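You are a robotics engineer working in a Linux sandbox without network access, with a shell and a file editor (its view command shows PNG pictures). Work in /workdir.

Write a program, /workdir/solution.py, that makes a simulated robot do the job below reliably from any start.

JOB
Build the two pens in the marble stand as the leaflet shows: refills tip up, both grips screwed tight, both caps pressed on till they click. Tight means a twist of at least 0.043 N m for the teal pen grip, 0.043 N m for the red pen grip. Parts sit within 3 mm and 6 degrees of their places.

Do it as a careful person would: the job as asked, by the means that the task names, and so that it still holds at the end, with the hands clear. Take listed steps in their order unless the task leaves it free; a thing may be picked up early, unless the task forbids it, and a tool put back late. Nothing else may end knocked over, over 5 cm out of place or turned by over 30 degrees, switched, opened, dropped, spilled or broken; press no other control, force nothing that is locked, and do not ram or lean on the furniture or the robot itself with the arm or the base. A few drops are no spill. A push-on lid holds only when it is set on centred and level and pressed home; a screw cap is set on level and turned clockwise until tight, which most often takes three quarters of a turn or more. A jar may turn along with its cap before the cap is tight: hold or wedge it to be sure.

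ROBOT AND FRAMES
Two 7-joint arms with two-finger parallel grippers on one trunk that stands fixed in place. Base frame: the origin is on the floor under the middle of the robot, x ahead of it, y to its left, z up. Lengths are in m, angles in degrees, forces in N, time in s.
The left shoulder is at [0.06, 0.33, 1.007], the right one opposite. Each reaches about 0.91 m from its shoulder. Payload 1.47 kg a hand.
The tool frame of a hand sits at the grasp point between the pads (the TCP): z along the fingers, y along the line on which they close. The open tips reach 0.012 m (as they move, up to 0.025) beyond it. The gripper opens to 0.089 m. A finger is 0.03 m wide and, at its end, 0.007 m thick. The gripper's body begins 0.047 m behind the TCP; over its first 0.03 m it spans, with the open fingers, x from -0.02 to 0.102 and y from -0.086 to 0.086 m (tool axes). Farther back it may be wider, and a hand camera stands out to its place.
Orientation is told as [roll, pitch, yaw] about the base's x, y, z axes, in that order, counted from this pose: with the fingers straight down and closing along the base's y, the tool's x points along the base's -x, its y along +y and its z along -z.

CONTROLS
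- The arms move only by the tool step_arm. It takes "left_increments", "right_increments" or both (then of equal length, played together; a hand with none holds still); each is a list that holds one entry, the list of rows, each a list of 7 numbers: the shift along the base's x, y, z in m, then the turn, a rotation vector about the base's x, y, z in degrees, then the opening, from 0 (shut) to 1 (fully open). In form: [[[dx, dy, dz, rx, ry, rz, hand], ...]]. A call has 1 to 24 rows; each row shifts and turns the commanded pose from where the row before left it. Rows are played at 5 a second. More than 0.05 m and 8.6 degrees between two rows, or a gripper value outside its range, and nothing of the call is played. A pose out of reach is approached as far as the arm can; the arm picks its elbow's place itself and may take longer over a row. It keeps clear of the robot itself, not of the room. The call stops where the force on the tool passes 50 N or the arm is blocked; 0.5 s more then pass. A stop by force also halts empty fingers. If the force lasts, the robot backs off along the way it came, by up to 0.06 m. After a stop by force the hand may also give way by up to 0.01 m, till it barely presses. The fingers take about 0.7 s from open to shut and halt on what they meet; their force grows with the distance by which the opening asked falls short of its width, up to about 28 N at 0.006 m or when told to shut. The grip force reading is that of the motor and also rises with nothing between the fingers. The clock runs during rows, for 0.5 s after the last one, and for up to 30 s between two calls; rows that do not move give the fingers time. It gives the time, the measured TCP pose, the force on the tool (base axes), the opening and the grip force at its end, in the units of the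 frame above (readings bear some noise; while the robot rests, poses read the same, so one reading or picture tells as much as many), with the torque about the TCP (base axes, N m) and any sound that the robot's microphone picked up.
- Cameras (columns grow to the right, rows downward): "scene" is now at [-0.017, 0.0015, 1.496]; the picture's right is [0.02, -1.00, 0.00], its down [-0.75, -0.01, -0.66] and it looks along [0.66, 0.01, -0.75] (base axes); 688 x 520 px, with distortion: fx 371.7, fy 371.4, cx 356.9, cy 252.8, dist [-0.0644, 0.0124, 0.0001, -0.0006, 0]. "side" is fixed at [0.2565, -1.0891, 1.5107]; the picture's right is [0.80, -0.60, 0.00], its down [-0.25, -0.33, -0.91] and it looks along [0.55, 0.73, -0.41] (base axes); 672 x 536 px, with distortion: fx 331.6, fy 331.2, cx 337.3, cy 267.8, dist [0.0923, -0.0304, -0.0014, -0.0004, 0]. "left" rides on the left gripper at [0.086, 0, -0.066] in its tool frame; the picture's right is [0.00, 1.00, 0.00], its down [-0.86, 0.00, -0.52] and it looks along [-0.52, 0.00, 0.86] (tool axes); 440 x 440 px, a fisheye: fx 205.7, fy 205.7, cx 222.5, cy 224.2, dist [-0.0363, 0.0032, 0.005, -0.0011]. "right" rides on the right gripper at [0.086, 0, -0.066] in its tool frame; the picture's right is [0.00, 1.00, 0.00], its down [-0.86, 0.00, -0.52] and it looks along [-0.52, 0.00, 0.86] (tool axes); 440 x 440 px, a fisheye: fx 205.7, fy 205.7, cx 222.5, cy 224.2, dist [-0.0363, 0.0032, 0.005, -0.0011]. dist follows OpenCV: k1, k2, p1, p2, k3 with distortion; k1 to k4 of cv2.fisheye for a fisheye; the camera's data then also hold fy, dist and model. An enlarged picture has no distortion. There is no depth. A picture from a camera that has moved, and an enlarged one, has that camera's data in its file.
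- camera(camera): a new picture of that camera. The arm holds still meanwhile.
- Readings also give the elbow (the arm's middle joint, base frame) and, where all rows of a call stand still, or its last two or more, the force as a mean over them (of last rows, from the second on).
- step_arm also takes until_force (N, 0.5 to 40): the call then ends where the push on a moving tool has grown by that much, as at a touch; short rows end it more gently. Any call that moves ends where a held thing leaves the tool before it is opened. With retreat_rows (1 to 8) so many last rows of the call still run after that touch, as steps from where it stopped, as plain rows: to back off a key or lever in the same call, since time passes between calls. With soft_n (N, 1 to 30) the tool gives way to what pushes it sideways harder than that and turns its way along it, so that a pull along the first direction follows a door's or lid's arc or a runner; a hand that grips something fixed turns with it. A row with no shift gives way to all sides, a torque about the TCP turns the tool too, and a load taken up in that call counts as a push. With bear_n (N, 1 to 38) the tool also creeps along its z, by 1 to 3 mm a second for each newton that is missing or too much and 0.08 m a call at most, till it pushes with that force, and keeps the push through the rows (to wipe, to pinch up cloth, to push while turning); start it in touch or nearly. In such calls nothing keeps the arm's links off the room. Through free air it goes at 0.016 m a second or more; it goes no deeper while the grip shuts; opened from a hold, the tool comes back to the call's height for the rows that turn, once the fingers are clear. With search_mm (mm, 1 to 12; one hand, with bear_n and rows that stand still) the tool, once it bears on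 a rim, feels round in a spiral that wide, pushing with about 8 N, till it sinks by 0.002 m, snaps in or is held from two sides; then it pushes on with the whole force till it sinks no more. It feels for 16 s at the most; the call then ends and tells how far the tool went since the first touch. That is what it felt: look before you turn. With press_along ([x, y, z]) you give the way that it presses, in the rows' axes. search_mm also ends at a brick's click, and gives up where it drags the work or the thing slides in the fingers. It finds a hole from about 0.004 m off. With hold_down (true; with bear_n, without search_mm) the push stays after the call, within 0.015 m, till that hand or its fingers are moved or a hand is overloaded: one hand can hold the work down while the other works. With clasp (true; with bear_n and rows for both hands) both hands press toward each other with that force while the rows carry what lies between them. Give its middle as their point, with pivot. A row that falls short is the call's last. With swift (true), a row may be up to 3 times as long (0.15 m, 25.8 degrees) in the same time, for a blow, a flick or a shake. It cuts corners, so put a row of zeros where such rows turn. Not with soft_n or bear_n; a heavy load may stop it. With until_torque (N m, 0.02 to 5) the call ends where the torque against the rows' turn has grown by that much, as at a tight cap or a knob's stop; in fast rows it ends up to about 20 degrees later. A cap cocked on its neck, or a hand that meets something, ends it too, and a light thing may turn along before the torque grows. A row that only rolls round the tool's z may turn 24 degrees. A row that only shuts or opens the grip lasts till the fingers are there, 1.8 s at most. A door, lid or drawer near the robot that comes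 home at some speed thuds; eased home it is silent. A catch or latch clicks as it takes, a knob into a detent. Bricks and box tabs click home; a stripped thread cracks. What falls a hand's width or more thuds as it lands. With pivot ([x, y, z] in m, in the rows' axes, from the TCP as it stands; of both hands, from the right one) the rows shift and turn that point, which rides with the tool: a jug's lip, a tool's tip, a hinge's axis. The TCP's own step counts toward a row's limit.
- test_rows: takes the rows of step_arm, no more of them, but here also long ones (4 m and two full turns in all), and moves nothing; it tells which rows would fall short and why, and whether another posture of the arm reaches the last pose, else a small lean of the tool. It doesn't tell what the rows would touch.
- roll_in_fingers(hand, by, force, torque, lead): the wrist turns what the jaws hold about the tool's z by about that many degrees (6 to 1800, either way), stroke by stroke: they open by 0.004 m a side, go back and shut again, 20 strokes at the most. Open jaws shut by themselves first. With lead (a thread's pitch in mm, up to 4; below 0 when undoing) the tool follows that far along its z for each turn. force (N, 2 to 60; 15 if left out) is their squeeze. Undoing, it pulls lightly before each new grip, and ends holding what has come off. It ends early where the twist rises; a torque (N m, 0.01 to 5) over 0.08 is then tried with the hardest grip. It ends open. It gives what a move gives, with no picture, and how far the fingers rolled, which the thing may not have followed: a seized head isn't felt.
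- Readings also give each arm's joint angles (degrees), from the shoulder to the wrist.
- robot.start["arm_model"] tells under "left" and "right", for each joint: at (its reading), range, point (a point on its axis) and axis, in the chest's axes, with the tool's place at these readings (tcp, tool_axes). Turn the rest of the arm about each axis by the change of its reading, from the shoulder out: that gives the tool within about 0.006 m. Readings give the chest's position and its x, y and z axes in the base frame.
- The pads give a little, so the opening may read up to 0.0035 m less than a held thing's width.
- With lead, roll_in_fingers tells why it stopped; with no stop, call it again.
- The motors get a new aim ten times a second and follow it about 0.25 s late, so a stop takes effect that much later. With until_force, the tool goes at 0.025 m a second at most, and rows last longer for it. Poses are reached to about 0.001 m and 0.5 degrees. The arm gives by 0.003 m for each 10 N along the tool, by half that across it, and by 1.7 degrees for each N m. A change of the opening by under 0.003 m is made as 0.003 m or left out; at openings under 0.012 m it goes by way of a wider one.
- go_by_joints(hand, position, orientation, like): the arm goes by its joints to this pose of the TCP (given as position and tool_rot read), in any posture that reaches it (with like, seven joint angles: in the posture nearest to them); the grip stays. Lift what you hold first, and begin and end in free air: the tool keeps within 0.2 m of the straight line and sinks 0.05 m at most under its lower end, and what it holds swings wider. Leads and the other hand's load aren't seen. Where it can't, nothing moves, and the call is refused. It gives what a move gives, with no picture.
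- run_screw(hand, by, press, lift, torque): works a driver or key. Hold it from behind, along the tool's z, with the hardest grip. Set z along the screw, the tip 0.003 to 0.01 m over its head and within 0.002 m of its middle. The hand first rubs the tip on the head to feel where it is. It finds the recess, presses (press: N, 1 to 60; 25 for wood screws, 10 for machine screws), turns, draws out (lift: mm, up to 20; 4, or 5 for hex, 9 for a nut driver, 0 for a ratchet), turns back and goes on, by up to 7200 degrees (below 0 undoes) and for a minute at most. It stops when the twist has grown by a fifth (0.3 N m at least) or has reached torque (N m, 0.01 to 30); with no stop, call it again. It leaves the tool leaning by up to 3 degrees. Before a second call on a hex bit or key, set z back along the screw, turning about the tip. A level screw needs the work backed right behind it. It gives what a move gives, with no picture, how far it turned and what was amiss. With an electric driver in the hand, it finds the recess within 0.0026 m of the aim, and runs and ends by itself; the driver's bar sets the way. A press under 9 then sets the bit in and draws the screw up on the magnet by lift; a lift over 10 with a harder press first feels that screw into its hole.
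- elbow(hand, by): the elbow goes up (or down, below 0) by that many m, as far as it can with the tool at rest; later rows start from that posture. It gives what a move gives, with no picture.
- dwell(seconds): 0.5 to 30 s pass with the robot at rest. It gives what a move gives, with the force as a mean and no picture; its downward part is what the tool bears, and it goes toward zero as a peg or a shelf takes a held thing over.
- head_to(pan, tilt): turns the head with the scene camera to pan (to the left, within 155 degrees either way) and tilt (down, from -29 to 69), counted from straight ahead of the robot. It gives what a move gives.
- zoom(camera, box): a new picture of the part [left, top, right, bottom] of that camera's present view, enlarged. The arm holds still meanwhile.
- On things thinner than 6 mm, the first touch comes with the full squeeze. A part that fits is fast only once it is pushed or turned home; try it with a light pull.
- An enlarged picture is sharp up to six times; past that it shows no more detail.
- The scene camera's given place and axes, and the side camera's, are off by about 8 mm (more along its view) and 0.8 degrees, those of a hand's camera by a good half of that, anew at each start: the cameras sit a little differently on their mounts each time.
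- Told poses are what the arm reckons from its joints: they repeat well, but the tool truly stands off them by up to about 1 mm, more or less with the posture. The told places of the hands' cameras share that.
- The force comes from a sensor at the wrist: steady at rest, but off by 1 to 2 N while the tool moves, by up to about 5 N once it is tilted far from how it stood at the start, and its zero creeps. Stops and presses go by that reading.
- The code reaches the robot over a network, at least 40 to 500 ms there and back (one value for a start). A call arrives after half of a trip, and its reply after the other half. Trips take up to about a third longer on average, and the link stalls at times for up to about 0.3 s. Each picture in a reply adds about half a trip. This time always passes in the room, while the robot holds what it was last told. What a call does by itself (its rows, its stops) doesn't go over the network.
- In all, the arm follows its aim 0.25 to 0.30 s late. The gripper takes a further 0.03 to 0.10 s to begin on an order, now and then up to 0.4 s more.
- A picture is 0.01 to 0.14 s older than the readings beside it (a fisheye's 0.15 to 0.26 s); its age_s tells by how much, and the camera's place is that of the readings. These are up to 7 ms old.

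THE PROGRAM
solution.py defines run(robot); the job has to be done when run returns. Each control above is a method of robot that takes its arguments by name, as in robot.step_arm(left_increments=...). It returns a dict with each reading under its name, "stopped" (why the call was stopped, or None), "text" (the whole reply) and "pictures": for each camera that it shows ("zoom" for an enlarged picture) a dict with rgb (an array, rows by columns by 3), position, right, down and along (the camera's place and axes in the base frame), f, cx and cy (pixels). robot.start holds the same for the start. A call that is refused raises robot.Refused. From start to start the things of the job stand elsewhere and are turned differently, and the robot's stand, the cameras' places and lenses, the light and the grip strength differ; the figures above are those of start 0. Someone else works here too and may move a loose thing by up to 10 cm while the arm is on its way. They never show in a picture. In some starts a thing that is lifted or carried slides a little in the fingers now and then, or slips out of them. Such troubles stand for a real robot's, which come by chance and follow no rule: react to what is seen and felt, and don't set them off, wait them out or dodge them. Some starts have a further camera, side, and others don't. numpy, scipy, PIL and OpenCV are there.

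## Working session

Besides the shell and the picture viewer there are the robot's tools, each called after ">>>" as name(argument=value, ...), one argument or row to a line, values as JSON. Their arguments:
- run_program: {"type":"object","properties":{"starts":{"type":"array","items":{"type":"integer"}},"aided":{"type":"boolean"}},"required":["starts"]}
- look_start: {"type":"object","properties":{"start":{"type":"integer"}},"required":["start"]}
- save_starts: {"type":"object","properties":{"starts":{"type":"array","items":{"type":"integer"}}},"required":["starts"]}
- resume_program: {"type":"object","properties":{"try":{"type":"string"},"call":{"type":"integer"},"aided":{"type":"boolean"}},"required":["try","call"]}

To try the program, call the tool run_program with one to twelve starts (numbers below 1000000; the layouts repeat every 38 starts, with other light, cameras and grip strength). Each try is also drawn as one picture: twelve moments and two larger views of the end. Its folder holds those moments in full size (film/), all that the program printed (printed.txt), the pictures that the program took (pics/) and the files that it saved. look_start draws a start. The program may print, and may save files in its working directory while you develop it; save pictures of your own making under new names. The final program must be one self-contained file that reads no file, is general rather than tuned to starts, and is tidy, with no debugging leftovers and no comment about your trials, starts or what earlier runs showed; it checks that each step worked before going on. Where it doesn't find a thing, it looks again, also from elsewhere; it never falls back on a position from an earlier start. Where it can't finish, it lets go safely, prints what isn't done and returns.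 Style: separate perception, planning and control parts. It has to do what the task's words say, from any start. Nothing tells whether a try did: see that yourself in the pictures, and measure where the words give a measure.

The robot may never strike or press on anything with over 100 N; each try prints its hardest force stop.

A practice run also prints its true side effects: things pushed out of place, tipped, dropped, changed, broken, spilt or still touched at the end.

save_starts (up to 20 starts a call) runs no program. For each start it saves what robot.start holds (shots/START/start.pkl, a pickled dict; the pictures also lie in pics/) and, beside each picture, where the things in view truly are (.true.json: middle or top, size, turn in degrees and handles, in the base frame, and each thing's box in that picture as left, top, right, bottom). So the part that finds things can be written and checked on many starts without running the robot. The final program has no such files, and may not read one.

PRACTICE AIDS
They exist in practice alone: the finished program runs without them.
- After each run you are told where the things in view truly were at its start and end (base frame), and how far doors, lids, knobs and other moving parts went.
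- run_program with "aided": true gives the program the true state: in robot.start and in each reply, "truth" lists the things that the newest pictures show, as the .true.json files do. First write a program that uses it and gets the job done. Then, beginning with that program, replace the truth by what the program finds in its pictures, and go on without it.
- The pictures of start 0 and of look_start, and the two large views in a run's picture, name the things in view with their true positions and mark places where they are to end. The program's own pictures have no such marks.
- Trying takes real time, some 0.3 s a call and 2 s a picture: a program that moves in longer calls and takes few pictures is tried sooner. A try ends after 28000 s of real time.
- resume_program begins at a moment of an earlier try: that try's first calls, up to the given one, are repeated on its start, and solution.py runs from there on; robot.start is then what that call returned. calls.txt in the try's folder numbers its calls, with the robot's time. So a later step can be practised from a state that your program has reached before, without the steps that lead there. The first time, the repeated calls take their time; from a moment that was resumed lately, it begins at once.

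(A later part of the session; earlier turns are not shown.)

View /workdir/pics/m0.png

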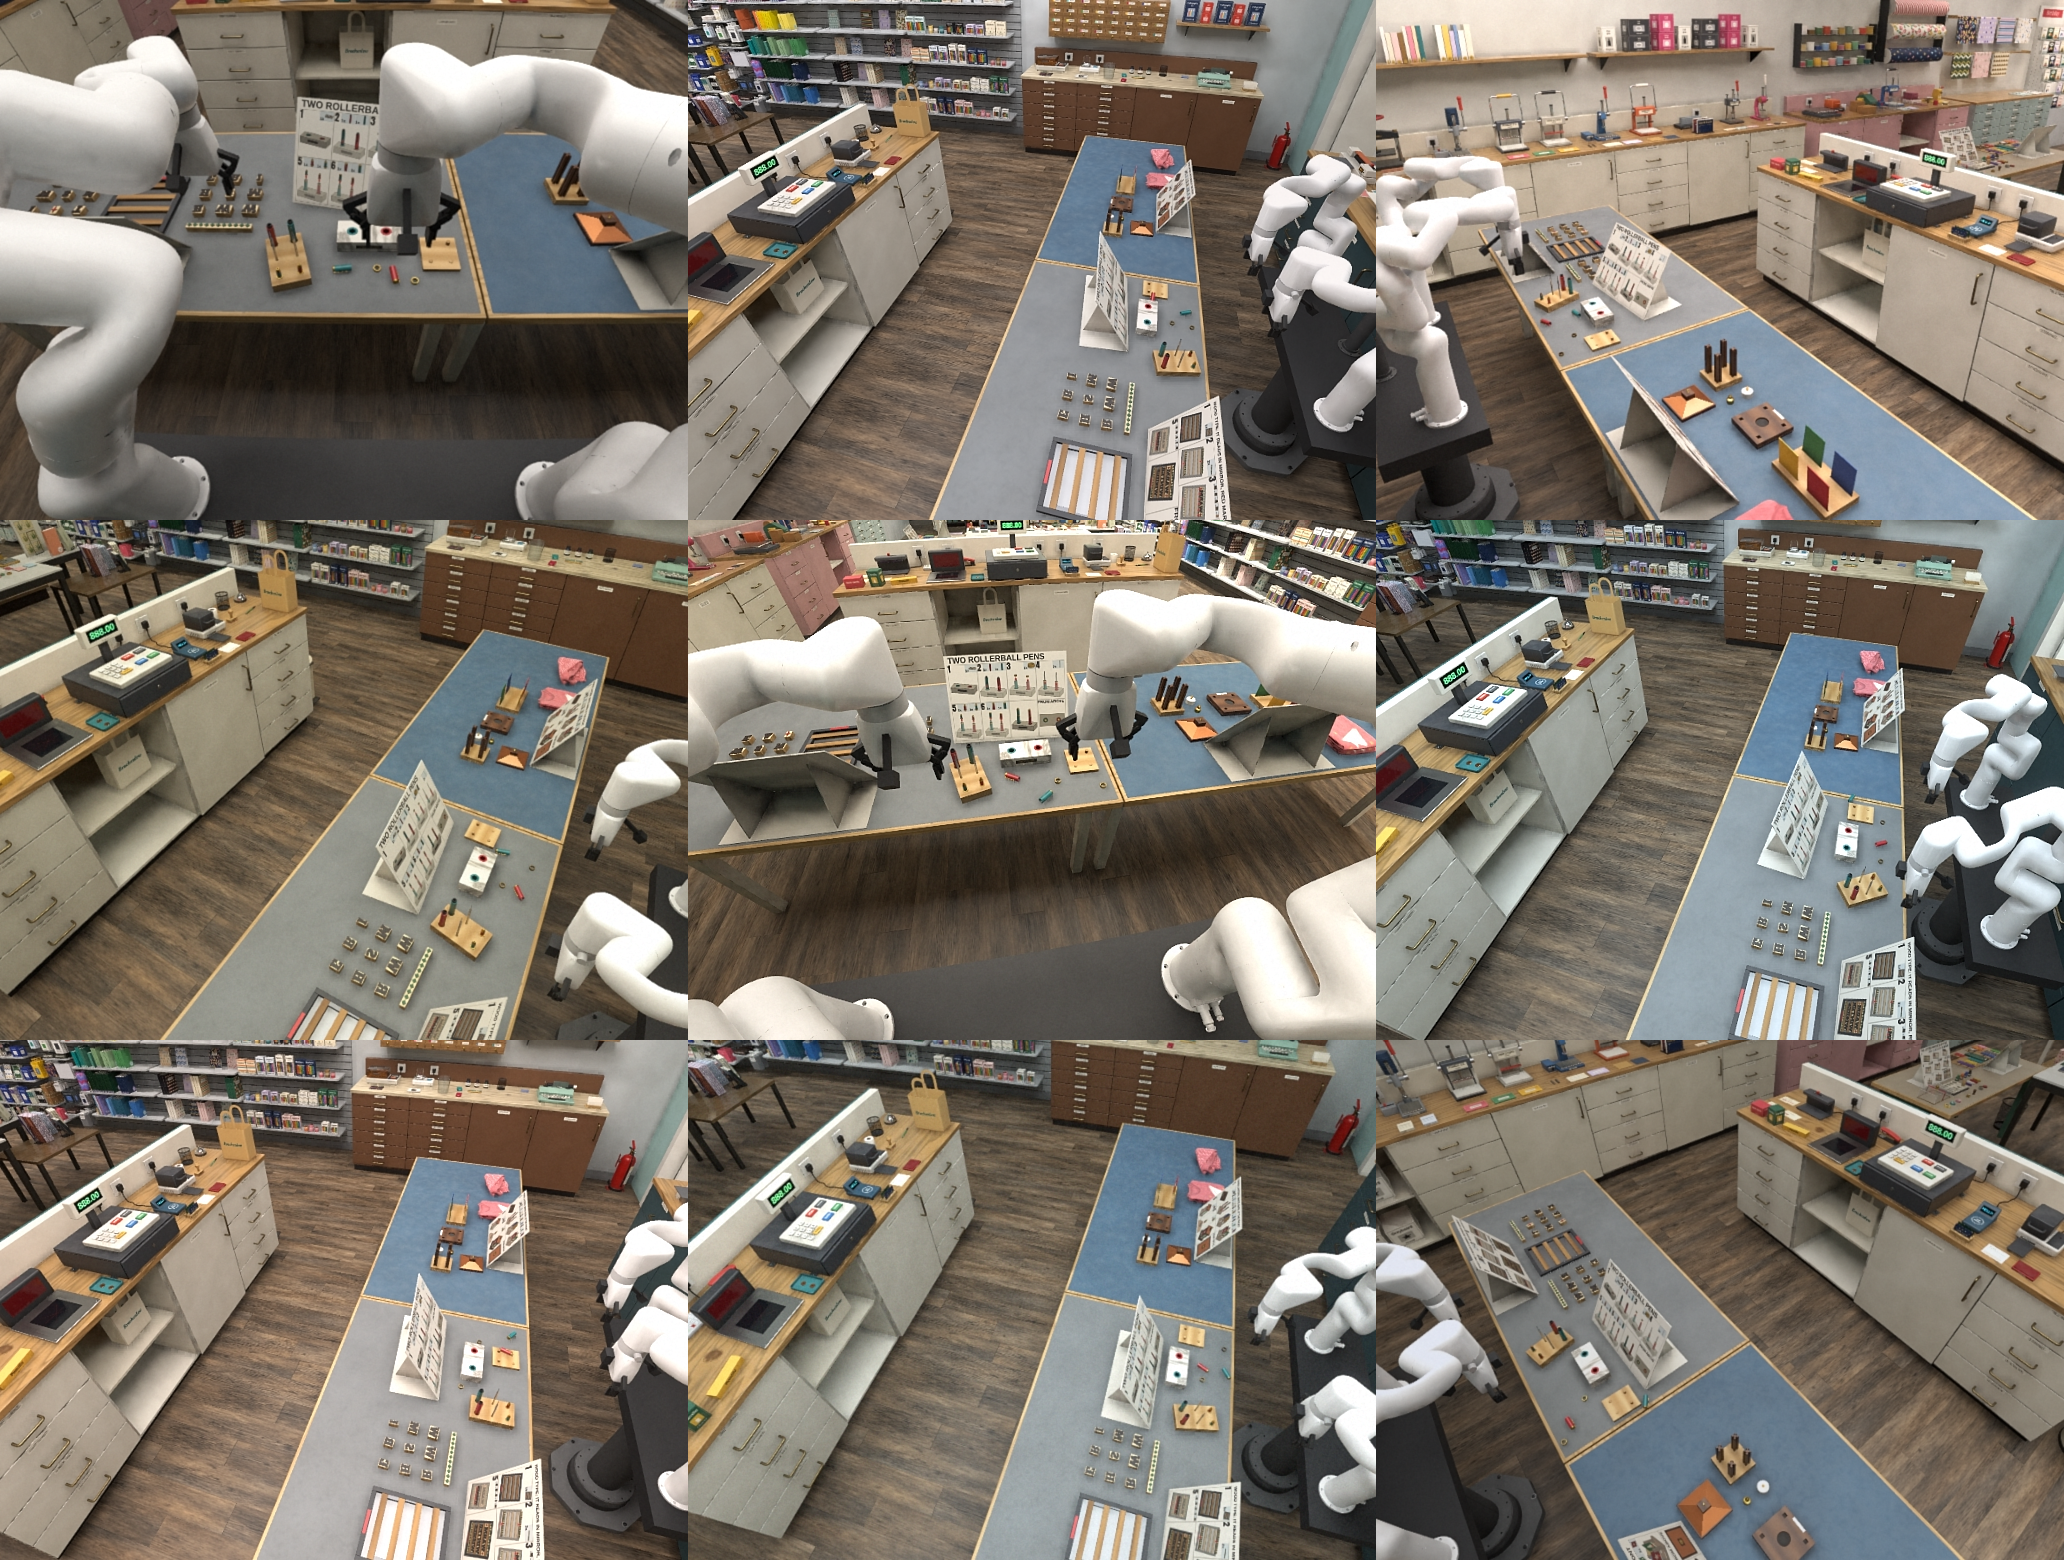

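```bash
cd /workdir; python3 -c "
import json,pickle,glob
import numpy as np
for s in range(20):
    th={}
    for f in glob.glob(f'shots/{s}/pics/*.true.json'):
        for t in json.load(open(f))['things']:
            th[(t['name'],tuple(t['centre']))]=t
    d=pickle.load(open(f'shots/{s}/start.pkl','rb'))
    print('START',s,d['left_position'],d['left_tool_rot'],d['right_position'],d['right_tool_rot'],d.get('head pan, tilt'),list(d['pictures']), d['chest position'])
    for c,p in d['pictures'].items():
        print('      cam',c,p['position'],p['rgb'].shape,p['f'],p.get('model'))
    for k in sorted(th):
        t=th[k]
        if 'block' in t['name']: continue
        print('   ',t['name'],t['centre'],t['size'],t['yaw'],t['tilt'],t['foot_top_z'],{a:b for a,b in t.items() if a not in ('name','centre','size','yaw','tilt','foot_top_z','box')} or '')
" > pics/layouts.txt; head -c 28000 pics/layouts.txt
```

```text
START 0 [0.5679, 0.3232, 1.0157] [0.0, 0.0, 0.0] [0.3875, -0.0565, 1.0631] [0.0, 0.0, 0.0] [1.0, 48.7] ['scene', 'right', 'left', 'side'] [0.0001, 0.0002, 1.0071]
      cam scene [-0.017   0.0015  1.496 ] (520, 688, 3) 371.7 radial
      cam right [ 0.3013 -0.057   1.1294] (440, 440, 3) 205.7 fisheye
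      cam left [0.4815 0.3237 1.0817] (440, 440, 3) 205.7 fisheye
      cam side [ 0.2565 -1.0891  1.5107] (536, 672, 3) 331.6 radial
    barrel rack [0.587, 0.196, 0.754] [0.096, 0.16, 0.028] -74.0 0 [0.74, 0.768] 
    brass ring [0.533, -0.129, 0.744] [0.019, 0.019, 0.008] 146.0 0 [0.74, 0.748] 
    brass ring [0.572, -0.035, 0.744] [0.019, 0.019, 0.008] -120.0 0 [0.74, 0.748] 
    pen refill [0.579, 0.221, 0.809] [0.006, 0.006, 0.126] -74.0 0 [0.746, 0.872] 
    pen refill [0.594, 0.171, 0.809] [0.006, 0.006, 0.126] -74.0 0 [0.746, 0.872] 
    red pen barrel [0.632, 0.236, 0.794] [0.017, 0.02, 0.096] -74.0 0 [0.746, 0.842] 
    red pen cap [0.548, -0.078, 0.748] [0.017, 0.019, 0.048] -82.0 90 [0.737, 0.759] 
    red pen grip [0.541, 0.155, 0.78] [0.017, 0.016, 0.038] -74.0 0 [0.761, 0.799] 
    teal pen barrel [0.647, 0.186, 0.794] [0.017, 0.02, 0.096] -74.0 0 [0.746, 0.842] 
    teal pen cap [0.568, 0.054, 0.748] [0.017, 0.019, 0.048] -172.0 90 [0.737, 0.759] 
    teal pen grip [0.527, 0.205, 0.78] [0.017, 0.016, 0.038] -74.0 0 [0.761, 0.799] 
START 1 [0.3784, 0.2657, 1.0744] [0.0, 0.0, 0.0] [0.3904, -0.0328, 1.0637] [0.0, 0.0, 0.0] None ['scene', 'right', 'left', 'side'] [0.0001, -0.0, 1.0071]
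      cam scene [0.8858 1.2113 1.9966] (520, 688, 3) 390.5 radial
      cam right [ 0.3038 -0.0318  1.1303] (440, 440, 3) 205.7 fisheye
      cam left [0.292  0.2654 1.1407] (440, 440, 3) 205.7 fisheye
      cam side [-0.1863  1.6932  1.5206] (536, 672, 3) 681.7 radial
    barrel rack [0.602, 0.239, 0.754] [0.096, 0.16, 0.028] -79.0 0 [0.74, 0.768] 
    brass ring [0.531, 0.035, 0.744] [0.019, 0.019, 0.008] 31.0 0 [0.74, 0.748] 
    brass ring [0.612, 0.029, 0.744] [0.019, 0.019, 0.008] 177.0 0 [0.74, 0.748] 
    pen refill [0.597, 0.264, 0.809] [0.006, 0.006, 0.126] -79.0 0 [0.746, 0.872] 
    pen refill [0.607, 0.213, 0.809] [0.006, 0.006, 0.126] -79.0 0 [0.746, 0.872] 
    red pen barrel [0.651, 0.275, 0.794] [0.017, 0.02, 0.096] -79.0 0 [0.746, 0.842] 
    red pen cap [0.699, -0.096, 0.756] [0.017, 0.019, 0.048] 19.0 70 [0.735, 0.776] 
    red pen grip [0.553, 0.202, 0.78] [0.017, 0.016, 0.038] -79.0 0 [0.761, 0.799] 
    teal pen barrel [0.661, 0.224, 0.794] [0.017, 0.02, 0.096] -79.0 0 [0.746, 0.842] 
    teal pen cap [0.555, -0.043, 0.748] [0.017, 0.019, 0.048] -65.0 90 [0.737, 0.759] 
    teal pen grip [0.543, 0.253, 0.78] [0.017, 0.016, 0.038] -79.0 0 [0.761, 0.799] 
START 2 [0.405, 0.2242, 1.0821] [0.0, -0.1, 0.0] [0.3847, -0.0765, 1.0641] [0.0, 0.0, -0.1] None ['scene', 'right', 'left', 'side'] [0.0, -0.0002, 1.0071]
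      cam scene [ 0.0905 -1.8862  1.8768] (520, 688, 3) 537.2 radial
      cam right [ 0.299  -0.0762  1.1305] (440, 440, 3) 205.7 fisheye
      cam left [0.3182 0.2245 1.1481] (440, 440, 3) 205.7 fisheye
      cam side [-0.5618 -2.7575  2.1012] (536, 672, 3) 704.1 radial
    barrel rack [0.568, 0.19, 0.754] [0.096, 0.16, 0.028] -71.0 0 [0.74, 0.768] 
    brass ring [0.463, -0.203, 0.744] [0.019, 0.019, 0.008] -42.0 0 [0.74, 0.748] 
    brass ring [0.543, -0.106, 0.744] [0.019, 0.019, 0.008] -178.0 0 [0.74, 0.748] 
    marble pen stand [0.67, -0.015, 0.76] [0.17, 0.08, 0.04] -90.0 0 [0.74, 0.78] 
    peg board [0.62, -0.2, 0.752] [0.096, 0.11, 0.024] -90.0 0 [0.74, 0.764] 
    pen refill [0.559, 0.214, 0.809] [0.006, 0.006, 0.126] -71.0 0 [0.746, 0.872] 
    pen refill [0.576, 0.165, 0.809] [0.006, 0.006, 0.126] -71.0 0 [0.746, 0.872] 
    red pen barrel [0.611, 0.232, 0.794] [0.017, 0.02, 0.096] -71.0 0 [0.746, 0.842] 
    red pen cap [0.475, 0.039, 0.748] [0.017, 0.019, 0.048] -155.0 90 [0.737, 0.759] 
    red pen grip [0.524, 0.147, 0.78] [0.017, 0.016, 0.038] -71.0 0 [0.761, 0.799] 
    teal pen barrel [0.628, 0.183, 0.794] [0.017, 0.02, 0.096] -71.0 0 [0.746, 0.842] 
    teal pen cap [0.6, 0.043, 0.748] [0.017, 0.019, 0.048] -169.0 90 [0.737, 0.759] 
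    teal pen grip [0.507, 0.196, 0.78] [0.017, 0.016, 0.038] -71.0 0 [0.761, 0.799] 
START 3 [0.4525, 0.2839, 1.0346] [0.0, 0.0, 0.0] [0.4396, -0.1447, 1.0339] [0.0, 0.0, 0.0] None ['scene', 'right', 'left', 'side'] [-0.0001, 0.0002, 1.0071]
      cam scene [0.6379 0.8698 2.0179] (520, 688, 3) 452.0 radial
      cam right [ 0.353  -0.1438  1.1003] (440, 440, 3) 205.7 fisheye
      cam left [0.3654 0.2838 1.1007] (440, 440, 3) 205.7 fisheye
      cam side [-0.7163  2.4915  1.8031] (536, 672, 3) 704.1 radial
    barrel rack [0.697, 0.119, 0.754] [0.096, 0.16, 0.028] -103.0 0 [0.74, 0.768] 
    brass ring [0.558, -0.23, 0.744] [0.019, 0.019, 0.008] 118.0 0 [0.74, 0.748] 
    brass ring [0.631, -0.112, 0.744] [0.019, 0.019, 0.008] -71.0 0 [0.74, 0.748] 
    leaflet [0.596, 0.58, 0.873] [0.42, 0.193, 0.265] 90.0 0 [0.74, 1.005] 
    marble pen stand [0.72, -0.115, 0.76] [0.17, 0.08, 0.04] -90.0 0 [0.74, 0.78] 
    pen refill [0.691, 0.094, 0.809] [0.006, 0.006, 0.126] -103.0 0 [0.746, 0.872] 
    pen refill [0.703, 0.144, 0.809] [0.006, 0.006, 0.126] -103.0 0 [0.746, 0.872] 
    red pen barrel [0.756, 0.132, 0.794] [0.017, 0.02, 0.096] -103.0 0 [0.746, 0.842] 
    red pen cap [0.576, -0.107, 0.748] [0.017, 0.019, 0.048] 38.0 90 [0.737, 0.759] 
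    red pen grip [0.637, 0.107, 0.78] [0.017, 0.016, 0.038] -103.0 0 [0.761, 0.799] 
    teal pen barrel [0.744, 0.081, 0.794] [0.017, 0.02, 0.096] -103.0 0 [0.746, 0.842] 
    teal pen cap [0.669, -0.247, 0.748] [0.017, 0.019, 0.048] 104.0 90 [0.737, 0.759] 
    teal pen grip [0.649, 0.157, 0.78] [0.017, 0.016, 0.038] -103.0 0 [0.761, 0.799] 
START 4 [0.4279, 0.1754, 1.0564] [0.0, 0.0, 0.0] [0.4241, -0.1853, 1.0716] [0.0, -0.1, -0.1] [-9.7, 46.3] ['scene', 'right', 'left', 'side'] [-0.0, 0.0001, 1.0071]
      cam scene [-0.0158 -0.0148  1.4997] (520, 688, 3) 310.5 radial
      cam right [ 0.3369 -0.186   1.1382] (440, 440, 3) 205.7 fisheye
      cam left [0.342  0.1755 1.1225] (440, 440, 3) 205.7 fisheye
      cam side [ 0.2249 -1.9844  1.8004] (536, 672, 3) 519.3 radial
    barrel rack [0.688, 0.122, 0.754] [0.096, 0.16, 0.028] -75.0 0 [0.74, 0.768] 
    brass ring [0.6, -0.294, 0.744] [0.019, 0.019, 0.008] -113.0 0 [0.74, 0.748] 
    brass ring [0.642, -0.155, 0.744] [0.019, 0.019, 0.008] 52.0 0 [0.74, 0.748] 
    peg board [0.72, -0.25, 0.752] [0.096, 0.11, 0.024] -90.0 0 [0.74, 0.764] 
    pen refill [0.681, 0.147, 0.809] [0.006, 0.006, 0.126] -75.0 0 [0.746, 0.872] 
    pen refill [0.695, 0.097, 0.809] [0.006, 0.006, 0.126] -75.0 0 [0.746, 0.872] 
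    red pen barrel [0.734, 0.161, 0.794] [0.017, 0.02, 0.096] -75.0 0 [0.746, 0.842] 
    red pen cap [0.678, -0.012, 0.748] [0.017, 0.019, 0.048] 146.0 90 [0.737, 0.759] 
    red pen grip [0.642, 0.082, 0.78] [0.017, 0.016, 0.038] -75.0 0 [0.761, 0.799] 
    teal pen barrel [0.748, 0.111, 0.794] [0.017, 0.02, 0.096] -75.0 0 [0.746, 0.842] 
    teal pen cap [0.583, -0.108, 0.748] [0.017, 0.019, 0.048] 39.0 90 [0.737, 0.759] 
    teal pen grip [0.628, 0.132, 0.78] [0.017, 0.016, 0.038] -75.0 0 [0.761, 0.799] 
START 5 [0.4598, 0.4252, 1.0073] [0.0, -0.1, 0.0] [0.3904, 0.0318, 1.0685] [0.0, 0.0, 0.1] None ['scene', 'right', 'left', 'side'] [0.0, 0.0001, 1.007]
      cam scene [0.8072 1.1914 2.1038] (520, 688, 3) 411.6 radial
      cam right [0.3036 0.031  1.1347] (440, 440, 3) 205.7 fisheye
      cam left [0.3738 0.4252 1.0733] (440, 440, 3) 205.7 fisheye
      cam side [-0.8596 -2.4895  1.892 ] (536, 672, 3) 704.1 radial
    barrel rack [0.545, 0.289, 0.754] [0.096, 0.16, 0.028] -58.0 0 [0.74, 0.768] 
    brass ring [0.474, -0.075, 0.744] [0.019, 0.019, 0.008] -151.0 0 [0.74, 0.748] 
    brass ring [0.478, 0.133, 0.744] [0.019, 0.019, 0.008] 84.0 0 [0.74, 0.748] 
    marble pen stand [0.62, 0.085, 0.76] [0.17, 0.08, 0.04] -90.0 0 [0.74, 0.78] 
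    peg board [0.57, -0.1, 0.752] [0.096, 0.11, 0.024] -90.0 0 [0.74, 0.764] 
    pen refill [0.532, 0.311, 0.809] [0.006, 0.006, 0.126] -58.0 0 [0.746, 0.872] 
    pen refill [0.559, 0.267, 0.809] [0.006, 0.006, 0.126] -58.0 0 [0.746, 0.872] 
    red pen barrel [0.579, 0.34, 0.794] [0.017, 0.02, 0.096] -58.0 0 [0.746, 0.842] 
    red pen cap [0.479, 0.044, 0.748] [0.017, 0.019, 0.048] -59.0 90 [0.737, 0.759] 
    red pen grip [0.512, 0.238, 0.78] [0.017, 0.016, 0.038] -58.0 0 [0.761, 0.799] 
    teal pen barrel [0.606, 0.296, 0.794] [0.017, 0.02, 0.096] -58.0 0 [0.746, 0.842] 
    teal pen cap [0.616, -0.182, 0.748] [0.017, 0.019, 0.048] -21.0 90 [0.735, 0.76] 
    teal pen grip [0.485, 0.283, 0.78] [0.017, 0.016, 0.038] -58.0 0 [0.761, 0.799] 
START 6 [0.4107, 0.2136, 1.0926] [0.1, 0.0, -0.2] [0.3799, -0.0931, 1.0966] [0.0, 0.0, 0.1] None ['scene', 'right', 'left', 'side'] [-0.0, -0.0, 1.007]
      cam scene [0.9481 1.0486 2.0762] (520, 688, 3) 393.6 radial
      cam right [ 0.2926 -0.0927  1.1632] (440, 440, 3) 205.7 fisheye
      cam left [0.3243 0.2133 1.1587] (440, 440, 3) 205.7 fisheye
      cam side [-0.2394 -2.3441  1.4317] (536, 672, 3) 655.3 radial
    barrel rack [0.683, 0.195, 0.754] [0.096, 0.16, 0.028] -89.0 0 [0.74, 0.768] 
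    peg board [0.635, -0.081, 0.752] [0.096, 0.11, 0.024] -88.0 0 [0.74, 0.764] 
    pen refill [0.683, 0.169, 0.809] [0.006, 0.006, 0.126] -89.0 0 [0.746, 0.872] 
    pen refill [0.683, 0.221, 0.809] [0.006, 0.006, 0.126] -89.0 0 [0.746, 0.872] 
    red pen barrel [0.738, 0.221, 0.794] [0.017, 0.02, 0.096] -89.0 0 [0.746, 0.842] 
    red pen cap [0.634, -0.108, 0.761] [0.017, 0.019, 0.048] 71.0 90 [0.751, 0.77] 
    red pen grip [0.628, 0.168, 0.78] [0.017, 0.016, 0.038] -89.0 0 [0.761, 0.799] 
    teal pen barrel [0.738, 0.169, 0.794] [0.017, 0.02, 0.096] -89.0 0 [0.746, 0.842] 
    teal pen cap [0.61, -0.216, 0.748] [0.017, 0.019, 0.048] 144.0 90 [0.737, 0.759] 
    teal pen grip [0.628, 0.22, 0.78] [0.017, 0.016, 0.038] -89.0 0 [0.761, 0.799] 
START 7 [0.3558, 0.2959, 1.0899] [0.0, 0.0, 0.0] [0.4571, -0.075, 1.0349] [0.0, 0.0, -0.1] None ['scene', 'right', 'left', 'side'] [-0.0001, 0.0001, 1.0069]
      cam scene [0.9523 0.9207 2.2844] (520, 688, 3) 411.4 radial
      cam right [ 0.3709 -0.075   1.1013] (440, 440, 3) 205.7 fisheye
      cam left [0.2696 0.2962 1.156 ] (440, 440, 3) 205.7 fisheye
      cam side [-0.707  -2.7948  1.5289] (536, 672, 3) 704.1 radial
    barrel rack [0.578, 0.185, 0.754] [0.096, 0.16, 0.028] -78.0 0 [0.74, 0.768] 
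    brass ring [0.476, -0.171, 0.744] [0.019, 0.019, 0.008] 126.0 0 [0.74, 0.748] 
    brass ring [0.56, 0.004, 0.744] [0.019, 0.019, 0.008] 163.0 0 [0.74, 0.748] 
    leaflet [0.835, 0.063, 0.873] [0.42, 0.193, 0.265] -90.0 0 [0.74, 1.005] 
    marble pen stand [0.67, -0.015, 0.76] [0.17, 0.08, 0.04] -90.0 0 [0.74, 0.78] 
    peg board [0.62, -0.2, 0.752] [0.096, 0.11, 0.024] -90.0 0 [0.74, 0.764] 
    pen refill [0.573, 0.211, 0.809] [0.006, 0.006, 0.126] -78.0 0 [0.746, 0.872] 
    pen refill [0.584, 0.16, 0.809] [0.006, 0.006, 0.126] -78.0 0 [0.746, 0.872] 
    red pen barrel [0.626, 0.222, 0.794] [0.017, 0.02, 0.096] -78.0 0 [0.746, 0.842] 
    red pen cap [0.56, -0.052, 0.748] [0.017, 0.019, 0.048] -117.0 90 [0.737, 0.759] 
    red pen grip [0.53, 0.148, 0.78] [0.017, 0.016, 0.038] -78.0 0 [0.761, 0.799] 
    teal pen barrel [0.638, 0.172, 0.794] [0.017, 0.02, 0.096] -78.0 0 [0.746, 0.842] 
    teal pen cap [0.463, -0.05, 0.748] [0.017, 0.019, 0.048] -147.0 90 [0.737, 0.759] 
    teal pen grip [0.519, 0.199, 0.78] [0.017, 0.016, 0.038] -78.0 0 [0.761, 0.799] 
START 8 [0.4183, 0.1976, 1.036] [0.0, -0.1, 0.0] [0.4482, -0.1146, 1.0529] [-0.1, 0.0, 0.0] None ['scene', 'right', 'left', 'side'] [0.0, -0.0001, 1.007]
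      cam scene [ 0.6454 -0.9797  2.1171] (520, 688, 3) 407.8 radial
      cam right [ 0.3616 -0.1157  1.1195] (440, 440, 3) 205.7 fisheye
      cam left [0.3322 0.198  1.1021] (440, 440, 3) 205.7 fisheye
      cam side [-0.2468 -2.268   1.853 ] (536, 672, 3) 655.8 radial
    barrel rack [0.628, 0.163, 0.754] [0.096, 0.16, 0.028] -76.0 0 [0.74, 0.768] 
    brass ring [0.512, -0.226, 0.744] [0.019, 0.019, 0.008] -108.0 0 [0.74, 0.748] 
    brass ring [0.639, -0.12, 0.744] [0.019, 0.019, 0.008] -170.0 0 [0.74, 0.748] 
    marble pen stand [0.72, -0.015, 0.76] [0.17, 0.08, 0.04] -90.0 0 [0.74, 0.78] 
    peg board [0.737, -0.218, 0.752] [0.096, 0.11, 0.024] -90.0 0 [0.74, 0.764] 
    pen refill [0.622, 0.189, 0.809] [0.006, 0.006, 0.126] -76.0 0 [0.746, 0.872] 
    pen refill [0.634, 0.138, 0.809] [0.006, 0.006, 0.126] -76.0 0 [0.746, 0.872] 
    red pen barrel [0.675, 0.202, 0.794] [0.017, 0.02, 0.096] -76.0 0 [0.746, 0.842] 
    red pen cap [0.558, -0.178, 0.748] [0.017, 0.019, 0.048] 3.0 90 [0.737, 0.759] 
    red pen grip [0.581, 0.125, 0.78] [0.017, 0.016, 0.038] -76.0 0 [0.761, 0.799] 
    teal pen barrel [0.688, 0.151, 0.794] [0.017, 0.02, 0.096] -76.0 0 [0.746, 0.842] 
    teal pen cap [0.809, -0.269, 0.748] [0.017, 0.019, 0.048] -33.0 90 [0.737, 0.759] 
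    teal pen grip [0.568, 0.176, 0.78] [0.017, 0.016, 0.038] -76.0 0 [0.761, 0.799] 
START 9 [0.4215, 0.192, 1.0077] [0.0, 0.0, 0.0] [0.4448, -0.1273, 1.0483] [0.1, 0.0, -0.1] [-3.4, 47.7] ['scene', 'right', 'left', 'side'] [-0.0001, 0.0001, 1.0069]
      cam scene [-0.0161 -0.0051  1.4975] (520, 688, 3) 329.4 radial
      cam right [ 0.3582 -0.1268  1.1149] (440, 440, 3) 205.7 fisheye
      cam left [0.3348 0.1914 1.074 ] (440, 440, 3) 205.7 fisheye
      cam side [0.6091 1.2174 1.4291] (536, 672, 3) 371.2 radial
    barrel rack [0.632, 0.109, 0.754] [0.096, 0.16, 0.028] -91.0 0 [0.74, 0.768] 
    brass ring [0.638, -0.081, 0.744] [0.019, 0.019, 0.008] 84.0 0 [0.74, 0.748] 
    brass ring [0.711, -0.289, 0.744] [0.019, 0.019, 0.008] -172.0 0 [0.74, 0.748] 
    marble pen stand [0.72, -0.115, 0.76] [0.17, 0.08, 0.04] -90.0 0 [0.74, 0.78] 
    peg board [0.621, -0.295, 0.752] [0.096, 0.11, 0.024] -101.0 0 [0.74, 0.764] 
    pen refill [0.631, 0.083, 0.809] [0.006, 0.006, 0.126] -91.0 0 [0.746, 0.872] 
    pen refill [0.632, 0.135, 0.809] [0.006, 0.006, 0.126] -91.0 0 [0.746, 0.872] 
    red pen barrel [0.687, 0.134, 0.794] [0.017, 0.02, 0.096] -91.0 0 [0.746, 0.842] 
    red pen cap [0.564, -0.215, 0.748] [0.017, 0.019, 0.048] -2.0 90 [0.737, 0.759] 
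    red pen grip [0.576, 0.084, 0.78] [0.017, 0.016, 0.038] -91.0 0 [0.761, 0.799] 
    teal pen barrel [0.686, 0.082, 0.794] [0.017, 0.02, 0.096] -91.0 0 [0.746, 0.842] 
    teal pen cap [0.596, -0.288, 0.76] [0.017, 0.019, 0.048] 87.0 90 [0.747, 0.772] 
    teal pen grip [0.577, 0.136, 0.78] [0.017, 0.016, 0.038] -91.0 0 [0.761, 0.799] 
START 10 [0.448, 0.2348, 1.0459] [0.0, 0.0, -0.1] [0.3735, -0.1199, 1.0913] [0.1, 0.0, 0.0] [0.9, 51.1] ['scene', 'right', 'left', 'side'] [-0.0, -0.0, 1.007]
      cam scene [-1.9500e-02  1.3000e-03  1.4925e+00] (520, 688, 3) 354.6 radial
      cam right [ 0.2865 -0.1192  1.158 ] (440, 440, 3) 205.7 fisheye
      cam left [0.3617 0.2342 1.112 ] (440, 440, 3) 205.7 fisheye
      cam side [0.4355 1.2231 1.41  ] (536, 672, 3) 395.1 radial
    barrel rack [0.599, 0.124, 0.754] [0.096, 0.16, 0.028] -122.0 0 [0.74, 0.768] 
    brass ring [0.483, -0.241, 0.744] [0.019, 0.019, 0.008] 42.0 0 [0.74, 0.748] 
    brass ring [0.501, -0.086, 0.744] [0.019, 0.019, 0.008] 30.0 0 [0.74, 0.748] 
    marble pen stand [0.67, -0.065, 0.76] [0.17, 0.08, 0.04] -90.0 0 [0.74, 0.78] 
    pen refill [0.585, 0.102, 0.809] [0.006, 0.006, 0.126] -122.0 0 [0.746, 0.872] 
    pen refill [0.613, 0.146, 0.809] [0.006, 0.006, 0.126] -122.0 0 [0.746, 0.872] 
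    red pen barrel [0.659, 0.117, 0.794] [0.017, 0.02, 0.096] -122.0 0 [0.746, 0.842] 
    red pen cap [0.569, -0.205, 0.754] [0.017, 0.019, 0.048] 108.0 73 [0.735, 0.773] 
    red pen grip [0.538, 0.131, 0.78] [0.017, 0.016, 0.038] -122.0 0 [0.761, 0.799] 
    teal pen barrel [0.632, 0.073, 0.794] [0.017, 0.02, 0.096] -122.0 0 [0.746, 0.842] 
    teal pen cap [0.556, -0.159, 0.748] [0.017, 0.019, 0.048] 70.0 90 [0.737, 0.759] 
    teal pen grip [0.566, 0.175, 0.78] [0.017, 0.016, 0.038] -122.0 0 [0.761, 0.799] 
START 11 [0.4513, 0.286, 1.0284] [0.1, -0.1, -0.2] [0.461, -0.0422, 1.0047] [0.0, 0.0, 0.0] None ['scene', 'right', 'left', 'side'] [0.0001, 0.0001, 1.007]
      cam scene [ 1.0253 -1.1644  2.136 ] (520, 688, 3) 349.9 radial
      cam right [ 0.3736 -0.0419  1.0713] (440, 440, 3) 205.7 fisheye
      cam left [0.3649 0.2855 1.0944] (440, 440, 3) 205.7 fisheye
      cam side [ 0.1304 -3.1414  1.9777] (536, 672, 3) 704.1 radial
    barrel rack [0.633, 0.208, 0.754] [0.096, 0.16, 0.028] -98.0 0 [0.74, 0.768] 
    brass ring [0.528, 0.118, 0.744] [0.019, 0.019, 0.008] -69.0 0 [0.74, 0.748] 
    brass ring [0.56, 0.033, 0.744] [0.019, 0.019, 0.008] 43.0 0 [0.74, 0.748] 
    marble pen stand [0.67, -0.015, 0.76] [0.17, 0.08, 0.04] -90.0 0 [0.74, 0.78] 
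    peg board [0.554, -0.196, 0.752] [0.096, 0.11, 0.024] -103.0 0 [0.74, 0.764] 
    pen refill [0.629, 0.182, 0.809] [0.006, 0.006, 0.126] -98.0 0 [0.746, 0.872] 
    pen refill [0.636, 0.234, 0.809] [0.006, 0.006, 0.126] -98.0 0 [0.746, 0.872] 
    red pen barrel [0.691, 0.226, 0.794] [0.017, 0.02, 0.096] -98.0 0 [0.746, 0.842] 
    red pen cap [0.536, -0.028, 0.748] [0.017, 0.019, 0.048] -49.0 90 [0.737, 0.759] 
    red pen grip [0.575, 0.19, 0.78] [0.017, 0.016, 0.038] -98.0 0 [0.761, 0.799] 
    teal pen barrel [0.684, 0.175, 0.794] [0.017, 0.02, 0.096] -98.0 0 [0.746, 0.842] 
    teal pen cap [0.612, -0.137, 0.749] [0.017, 0.019, 0.048] 48.0 90 [0.738, 0.761] 
    teal pen grip [0.582, 0.241, 0.78] [0.017, 0.016, 0.038] -98.0 0 [0.761, 0.799] 
START 12 [0.4519, 0.4542, 1.0026] [0.0, 0.0, 0.0] [0.4621, -0.0228, 1.0101] [0.0, 0.0, 0.0] [4.1, 52.8] ['scene', 'right', 'left', 'side'] [-0.0, 0.0001, 1.0069]
      cam scene [-0.0215  0.0058  1.4901] (520, 688, 3) 348.4 radial
      cam right [ 0.3753 -0.0224  1.0764] (440, 440, 3) 205.7 fisheye
      cam left [0.3658 0.454  1.0681] (440, 440, 3) 205.7 fisheye
      cam side [ 0.2094 -1.6197  1.3604] (536, 672, 3) 411.8 radial
    barrel rack [0.5, 0.213, 0.754] [0.096, 0.16, 0.028] -96.0 0 [0.74, 0.768] 
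    brass ring [0.416, 0.007, 0.744] [0.019, 0.019, 0.008] -46.0 0 [0.74, 0.748] 
    brass ring [0.594, -0.081, 0.744] [0.019, 0.019, 0.008] -162.0 0 [0.74, 0.748] 
    leaflet [0.496, 0.73, 0.873] [0.42, 0.193, 0.265] 90.0 0 [0.74, 1.005] 
    marble pen stand [0.62, 0.035, 0.76] [0.17, 0.08, 0.04] -90.0 0 [0.74, 0.78] 
    peg board [0.577, -0.172, 0.752] [0.096, 0.11, 0.024] -90.0 0 [0.74, 0.764] 
    pen refill [0.497, 0.187, 0.809] [0.006, 0.006, 0.126] -96.0 0 [0.746, 0.872] 
    pen refill [0.503, 0.239, 0.809] [0.006, 0.006, 0.126] -96.0 0 [0.746, 0.872] 
    red pen barrel [0.558, 0.233, 0.794] [0.017, 0.02, 0.096] -96.0 0 [0.746, 0.842] 
    red pen cap [0.534, -0.205, 0.76] [0.017, 0.019, 0.048] 62.0 90 [0.749, 0.771] 
    red pen grip [0.443, 0.193, 0.78] [0.017, 0.016, 0.038] -96.0 0 [0.761, 0.799] 
    teal pen barrel [0.552, 0.181, 0.794] [0.017, 0.02, 0.096] -96.0 0 [0.746, 0.842] 
    teal pen cap [0.532, 0.09, 0.748] [0.017, 0.019, 0.048] -57.0 90 [0.737, 0.759] 
    teal pen grip [0.448, 0.245, 0.78] [0.017, 0.016, 0.038] -96.0 0 [0.761, 0.799] 
START 13 [0.3877, 0.2521, 1.1] [0.0, 0.0, -0.1] [0.3829, -0.0814, 1.0968] [0.0, 0.0, 0.0] None ['scene', 'right', 'left', 'side'] [-0.0, -0.0002, 1.0071]
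      cam scene [0.9509 1.193  2.0522] (520, 688, 3) 382.2 radial
      cam right [ 0.2969 -0.0823  1.1633] (440, 440, 3) 205.7 fisheye
      cam left [0.3017 0.2526 1.1658] (440, 440, 3) 205.7 fisheye
      cam side [-0.2271 -2.1691  2.0517] (536, 672, 3) 664.1 radial
    barrel rack [0.581, 0.244, 0.754] [0.096, 0.16, 0.028] -65.0 0 [0.74, 0.768] 
    brass ring [0.603, -0.17, 0.744] [0.019, 0.019, 0.008] 115.0 0 [0.74, 0.748] 
    brass ring [0.793, -0.18, 0.744] [0.019, 0.019, 0.008] 171.0 0 [0.74, 0.748] 
    peg board [0.507, -0.085, 0.752] [0.096, 0.11, 0.024] -90.0 0 [0.74, 0.764] 
    pen refill [0.57, 0.267, 0.809] [0.006, 0.006, 0.126] -65.0 0 [0.746, 0.872] 
    pen refill [0.592, 0.22, 0.809] [0.006, 0.006, 0.126] -65.0 0 [0.746, 0.872] 
    red pen barrel [0.619, 0.29, 0.794] [0.017, 0.02, 0.096] -65.0 0 [0.746, 0.842] 
    red pen cap [0.541, 0.125, 0.748] [0.017, 0.019, 0.048] -99.0 90 [0.737, 0.759] 
    red pen grip [0.542, 0.197, 0.78] [0.017, 0.016, 0.038] -65.0 0 [0.761, 0.799] 
    teal pen barrel [0.641, 0.243, 0.794] [0.017, 0.02, 0.096] -65.0 0 [0.746, 0.842] 
    teal pen cap [0.46, -0.052, 0.76] [0.017, 0.019, 0.048] 106.0 90 [0.75, 0.771] 
    teal pen grip [0.52, 0.244, 0.78] [0.017, 0.016, 0.038] -65.0 0 [0.761, 0.799] 
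START 14 [0.4389, 0.2378, 1.0934] [-0.2, -0.1, 0.0] [0.3764, -0.1082, 1.0626] [-0.1, 0.1, -0.1] [-15.7, 54.5] ['scene', 'right', 'left', 'side'] [-0.0, -0.0001, 1.0071]
      cam scene [-0.0262 -0.0212  1.4878] (520, 688, 3) 322.4 radial
      cam right [ 0.2898 -0.1086  1.1293] (440, 440, 3) 205.7 fisheye
      cam left [0.3528 0.2381 1.1594] (440, 440, 3) 205.7 fisheye
      cam side [1.1253 1.4131 1.6035] (536, 672, 3) 348.7 radial
    barrel rack [0.593, 0.148, 0.754] [0.096, 0.16, 0.028] -123.0 0 [0.74, 0.768] 
    brass ring [0.429, -0.019, 0.744] [0.019, 0.019, 0.008] -110.0 0 [0.74, 0.748] 
    brass ring [0.542, -0.326, 0.744] [0.019, 0.019, 0.008] -130.0 180 [0.74, 0.748] 
    marble pen stand [0.62, -0.065, 0.76] [0.17, 0.08, 0.04] -90.0 0 [0.74, 0.78] 
    peg board [0.534, -0.253, 0.752] [0.096, 0.11, 0.024] -88.0 0 [0.74, 0.764] 
    pen refill [0.579, 0.127, 0.809] [0.006, 0.006, 0.126] -123.0 0 [0.746, 0.872] 
    pen refill [0.607, 0.17, 0.809] [0.006, 0.006, 0.126] -123.0 0 [0.746, 0.872] 
    red pen barrel [0.654, 0.14, 0.794] [0.017, 0.02, 0.096] -123.0 0 [0.746, 0.842] 
    red pen cap [0.615, -0.267, 0.75] [0.017, 0.019, 0.048] -34.0 90 [0.74, 0.759] 
    red pen grip [0.533, 0.157, 0.78] [0.017, 0.016, 0.038] -123.0 0 [0.761, 0.799] 
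    teal pen barrel [0.625, 0.097, 0.794] [0.017, 0.02, 0.096] -123.0 0 [0.746, 0.842] 
    teal pen cap [0.51, -0.163, 0.748] [0.017, 0.019, 0.048] 46.0 90 [0.737, 0.759] 
    teal pen grip [0.561, 0.2, 0.78] [0.017, 0.016, 0.038] -123.0 0 [0.761, 0.799] 
START 15 [0.4437, 0.4131, 1.0856] [0.0, 0.0, 0.0] [0.4581, -0.0643, 1.0116] [0.0, 0.0, 0.0] None ['scene', 'right', 'left', 'side'] [0.0, 0.0002, 1.007]
      cam scene [-0.2116 -2.2954  1.4522] (520, 688, 3) 649.5 radial
      cam right [ 0.3714 -0.065   1.0777] (440, 440, 3) 205.7 fisheye
      cam left [0.3577 0.4132 1.1516] (440, 440, 3) 205.7 fisheye
      cam side [-0.4415 -2.6012  2.3047] (536, 672, 3) 704.1 radial
    barrel rack [0.66, 0.238, 0.754] [0.096, 0.16, 0.028] -72.0 0 [0.74, 0.768] 
    brass ring [0.602, 0.064, 0.744] [0.019, 0.019, 0.008] 153.0 0 [0.74, 0.748] 
    brass ring [0.66, 0.096, 0.744] [0.019, 0.019, 0.008] 163.0 0 [0.74, 0.748] 
    marble pen stand [0.77, 0.035, 0.76] [0.17, 0.08, 0.04] -90.0 0 [0.74, 0.78] 
    peg board [0.72, -0.15, 0.752] [0.096, 0.11, 0.024] -90.0 0 [0.74, 0.764] 
    pen refill [0.652, 0.263, 0.809] [0.006, 0.006, 0.126] -72.0 0 [0.746, 0.872] 
    pen refill [0.668, 0.214, 0.809] [0.006, 0.006, 0.126] -72.0 0 [0.746, 0.872] 
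    red pen barrel [0.705, 0.28, 0.794] [0.017, 0.02, 0.096] -72.0 0 [0.746, 0.842] 
    red pen cap [0.628, -0.112, 0.748] [0.017, 0.019, 0.048] 56.0 90 [0.737, 0.759] 
    red pen grip [0.615, 0.197, 0.78] [0.017, 0.016, 0.038] -72.0 0 [0.761, 0.799] 
    teal pen barrel [0.72, 0.23, 0.794] [0.017, 0.02, 0.096] -72.0 0 [0.746, 0.842] 
    teal pen cap [0.682, 0.047, 0.748] [0.017, 0.019, 0.048] -109.0 90 [0.737, 0.759] 
    teal pen grip [0.6, 0.247, 0.78] [0.017, 0.016, 0.038] -72.0 0 [0.761, 0.799] 
START 16 [0.4262, 0.3224, 1.0251] [0.0, -0.1, 0.0] [0.4616, -0.0338, 1.0285] [0.0, 0.0, 0.0] None ['scene', 'right', 'left', 'side'] [-0.0001, 0.0001, 1.0069]
      cam scene [0.6182 1.2087 1.8299] (520, 688, 3) 436.8 radial
      cam right [ 0.3751 -0.0332  1.095 ] (440, 440, 3) 205.7 fisheye
      cam left [0.3395 0.3224 1.0912] (440, 440, 3) 205.7 fisheye
      cam side [0.0216 1.8728 1.6366] (536, 672, 3) 646.8 radial
    barrel rack [0.62, 0.25, 0.754] [0.096, 0.16, 0.028] -120.0 0 [0.74, 0.768] 
    brass ring [0.516, -0.088, 0.744] [0.019, 0.019, 0.008] -68.0 0 [0.74, 0.748] 
    brass ring [0.66, -0.144, 0.756] [0.019, 0.019, 0.008] -117.0 0 [0.752, 0.76] 
    marble pen stand [0.67, 0.035, 0.76] [0.17, 0.08, 0.04] -90.0 0 [0.74, 0.78] 
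    peg board [0.65, -0.132, 0.752] [0.096, 0.11, 0.024] -104.0 0 [0.74, 0.764] 
    pen refill [0.607, 0.228, 0.809] [0.006, 0.006, 0.126] -120.0 0 [0.746, 0.872] 
    pen refill [0.634, 0.272, 0.809] [0.006, 0.006, 0.126] -120.0 0 [0.746, 0.872] 
    red pen barrel [0.681, 0.245, 0.794] [0.017, 0.02, 0.096] -120.0 0 [0.746, 0.842] 
    red pen cap [0.528, 0.07, 0.748] [0.017, 0.019, 0.048] -54.0 90 [0.737, 0.759] 
    red pen grip [0.56, 0.255, 0.78] [0.017, 0.016, 0.038] -120.0 0 [0.761, 0.799] 
    teal pen barrel [0.655, 0.2, 0.794] [0.017, 0.02, 0.096] -120.0 0 [0.746, 0.842] 
    teal pen cap [0.533, 0.143, 0.748] [0.017, 0.019, 0.048] 86.0 90 [0.737, 0.759] 
    teal pen grip [0.586, 0.3, 0.78] [0.017, 0.016, 0.038] -120.0 0 [0.761, 0.799] 
START 17 [0.4314, 0.1684, 1.0323] [0.0, 0.1, 0.1] [0.3723, -0.1211, 1.0935] [0.0, 0.0, 0.0] None ['scene', 'right', 'left', 'side'] [0.0001, -0.0001, 1.007]
      cam scene [1.0536 1.1221 1.9314] (520, 688, 3) 396.4 radial
      cam right [ 0.2863 -0.122   1.16  ] (440, 440, 3) 205.7 fisheye
      cam left [0.3453 0.1683 1.0987] (440, 440, 3) 205.7 fisheye
      cam side [-0.5813  2.4891  1.9553] (536, 672, 3) 704.1 radial
    barrel rack [0.644, 0.095, 0.754] [0.096, 0.16, 0.028] -114.0 0 [0.74, 0.768] 
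    brass ring [0.59, -0.303, 0.744] [0.019, 0.019, 0.008] 180.0 0 [0.74, 0.748] 
    brass ring [0.687, -0.322, 0.756] [0.019, 0.019, 0.008] -82.0 0 [0.752, 0.76] 
    marble pen stand [0.67, -0.115, 0.76] [0.17, 0.08, 0.04] -90.0 0 [0.74, 0.78] 
    pen refill [0.633, 0.071, 0.809] [0.006, 0.006, 0.126] -114.0 0 [0.746, 0.872] 
    pen refill [0.654, 0.119, 0.809] [0.006, 0.006, 0.126] -114.0 0 [0.746, 0.872] 
    red pen barrel [0.704, 0.097, 0.794] [0.017, 0.02, 0.096] -114.0 0 [0.746, 0.842] 
    red pen cap [0.486, -0.039, 0.748] [0.017, 0.019, 0.048] -22.0 90 [0.737, 0.759] 
    red pen grip [0.583, 0.093, 0.78] [0.017, 0.016, 0.038] -114.0 0 [0.761, 0.799] 
    teal pen barrel [0.684, 0.049, 0.794] [0.017, 0.02, 0.096] -114.0 0 [0.746, 0.842] 
    teal pen cap [0.493, -0.222, 0.748] [0.017, 0.019, 0.048] -122.0 90 [0.737, 0.759] 
    teal pen grip [0.604, 0.141, 0.78] [0.017, 0.016, 0.038] -114.0 0 [0.761, 0.799] 
START 18 [0.3496, 0.3033, 1.0999] [0.0, 0.0, 0.0] [0.4628, -0.0012, 1.0041] [0.0, 0.0, 0.0] None ['scene', 'right', 'left', 'side'] [0.0002, 0.0001, 1.0071]
      cam scene [1.9355 1.1679 2.1976] (520, 688, 3) 346.9 radial
      cam right [ 0.3766 -0.002   1.0705] (440, 440, 3) 205.7 fisheye
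      cam left [0.2635 0.3032 1.1662] (440, 440, 3) 205.7 fisheye
      cam side [-0.5226 -2.8301  1.4834] (536, 672, 3) 704.1 radial
    barrel rack [0.645, 0.281, 0.754] [0.096, 0.16, 0.028] -117.0 0 [0.74, 0.768] 
    brass ring [0.573, -0.02, 0.744] [0.019, 0.019, 0.008] 113.0 0 [0.74, 0.748] 
    brass ring [0.611, 0.132, 0.744] [0.019, 0.019, 0.008] -73.0 0 [0.74, 0.748] 
    marble pen stand [0.77, 0.085, 0.76] [0.17, 0.08, 0.04] -90.0 0 [0.74, 0.78] 
    peg board [0.72, -0.1, 0.752] [0.096, 0.11, 0.024] -90.0 0 [0.74, 0.764] 
    pen refill [0.633, 0.258, 0.809] [0.006, 0.006, 0.126] -117.0 0 [0.746, 0.872] 
    pen refill [0.657, 0.304, 0.809] [0.006, 0.006, 0.126] -117.0 0 [0.746, 0.872] 
    red pen barrel [0.705, 0.279, 0.794] [0.017, 0.02, 0.096] -117.0 0 [0.746, 0.842] 
    red pen cap [0.698, -0.027, 0.748] [0.017, 0.019, 0.048] 68.0 90 [0.737, 0.759] 
    red pen grip [0.584, 0.283, 0.78] [0.017, 0.016, 0.038] -117.0 0 [0.761, 0.799] 
    teal pen barrel [0.681, 0.232, 0.794] [0.017, 0.02, 0.096] -117.0 0 [0.746, 0.842] 
    teal pen cap [0.663, 0.106, 0.748] [0.017, 0.019, 0.048] -
```

>>> save_starts(
  starts=[20,21,22,23,24,25,26,27,28,29,30,31,32,33,34,35,36,37,38,39],
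)

```text
shots/20: start.pkl, pics/000_scene.true.json, pics/000_right.true.json, pics/000_left.true.json, pics/000_side.true.json
shots/21: start.pkl, pics/000_scene.true.json, pics/000_right.true.json, pics/000_left.true.json, pics/000_side.true.json
shots/22: start.pkl, pics/000_scene.true.json, pics/000_right.true.json, pics/000_left.true.json, pics/000_side.true.json
shots/23: start.pkl, pics/000_scene.true.json, pics/000_right.true.json, pics/000_left.true.json, pics/000_side.true.json
shots/24: start.pkl, pics/000_scene.true.json, pics/000_right.true.json, pics/000_left.true.json, pics/000_side.true.json
shots/25: start.pkl, pics/000_scene.true.json, pics/000_right.true.json, pics/000_left.true.json, pics/000_side.true.json
shots/26: start.pkl, pics/000_scene.true.json, pics/000_right.true.json, pics/000_left.true.json, pics/000_side.true.json
shots/27: start.pkl, pics/000_scene.true.json, pics/000_right.true.json, pics/000_left.true.json, pics/000_side.true.json
shots/28: start.pkl, pics/000_scene.true.json, pics/000_right.true.json, pics/000_left.true.json, pics/000_side.true.json
shots/29: start.pkl, pics/000_scene.true.json, pics/000_right.true.json, pics/000_left.true.json, pics/000_side.true.json
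shots/30: start.pkl, pics/000_scene.true.json, pics/000_right.true.json, pics/000_left.true.json, pics/000_side.true.json
shots/31: start.pkl, pics/000_scene.true.json, pics/000_right.true.json, pics/000_left.true.json, pics/000_side.true.json
shots/32: start.pkl, pics/000_scene.true.json, pics/000_right.true.json, pics/000_left.true.json, pics/000_side.true.json
shots/33: start.pkl, pics/000_scene.true.json, pics/000_right.true.json, pics/000_left.true.json, pics/000_side.true.json
shots/34: start.pkl, pics/000_scene.true.json, pics/000_right.true.json, pics/000_left.true.json, pics/000_side.true.json
shots/35: start.pkl, pics/000_scene.true.json, pics/000_right.true.json, pics/000_left.true.json, pics/000_side.true.json
shots/36: start.pkl, pics/000_scene.true.json, pics/000_right.true.json, pics/000_left.true.json, pics/000_side.true.json
shots/37: start.pkl, pics/000_scene.true.json, pics/000_right.true.json, pics/000_left.true.json, pics/000_side.true.json
shots/38: start.pkl, pics/000_scene.true.json, pics/000_right.true.json, pics/000_left.true.json, pics/000_side.true.json
shots/39: start.pkl, pics/000_scene.true.json, pics/000_right.true.json, pics/000_left.true.json, pics/000_side.true.json
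```

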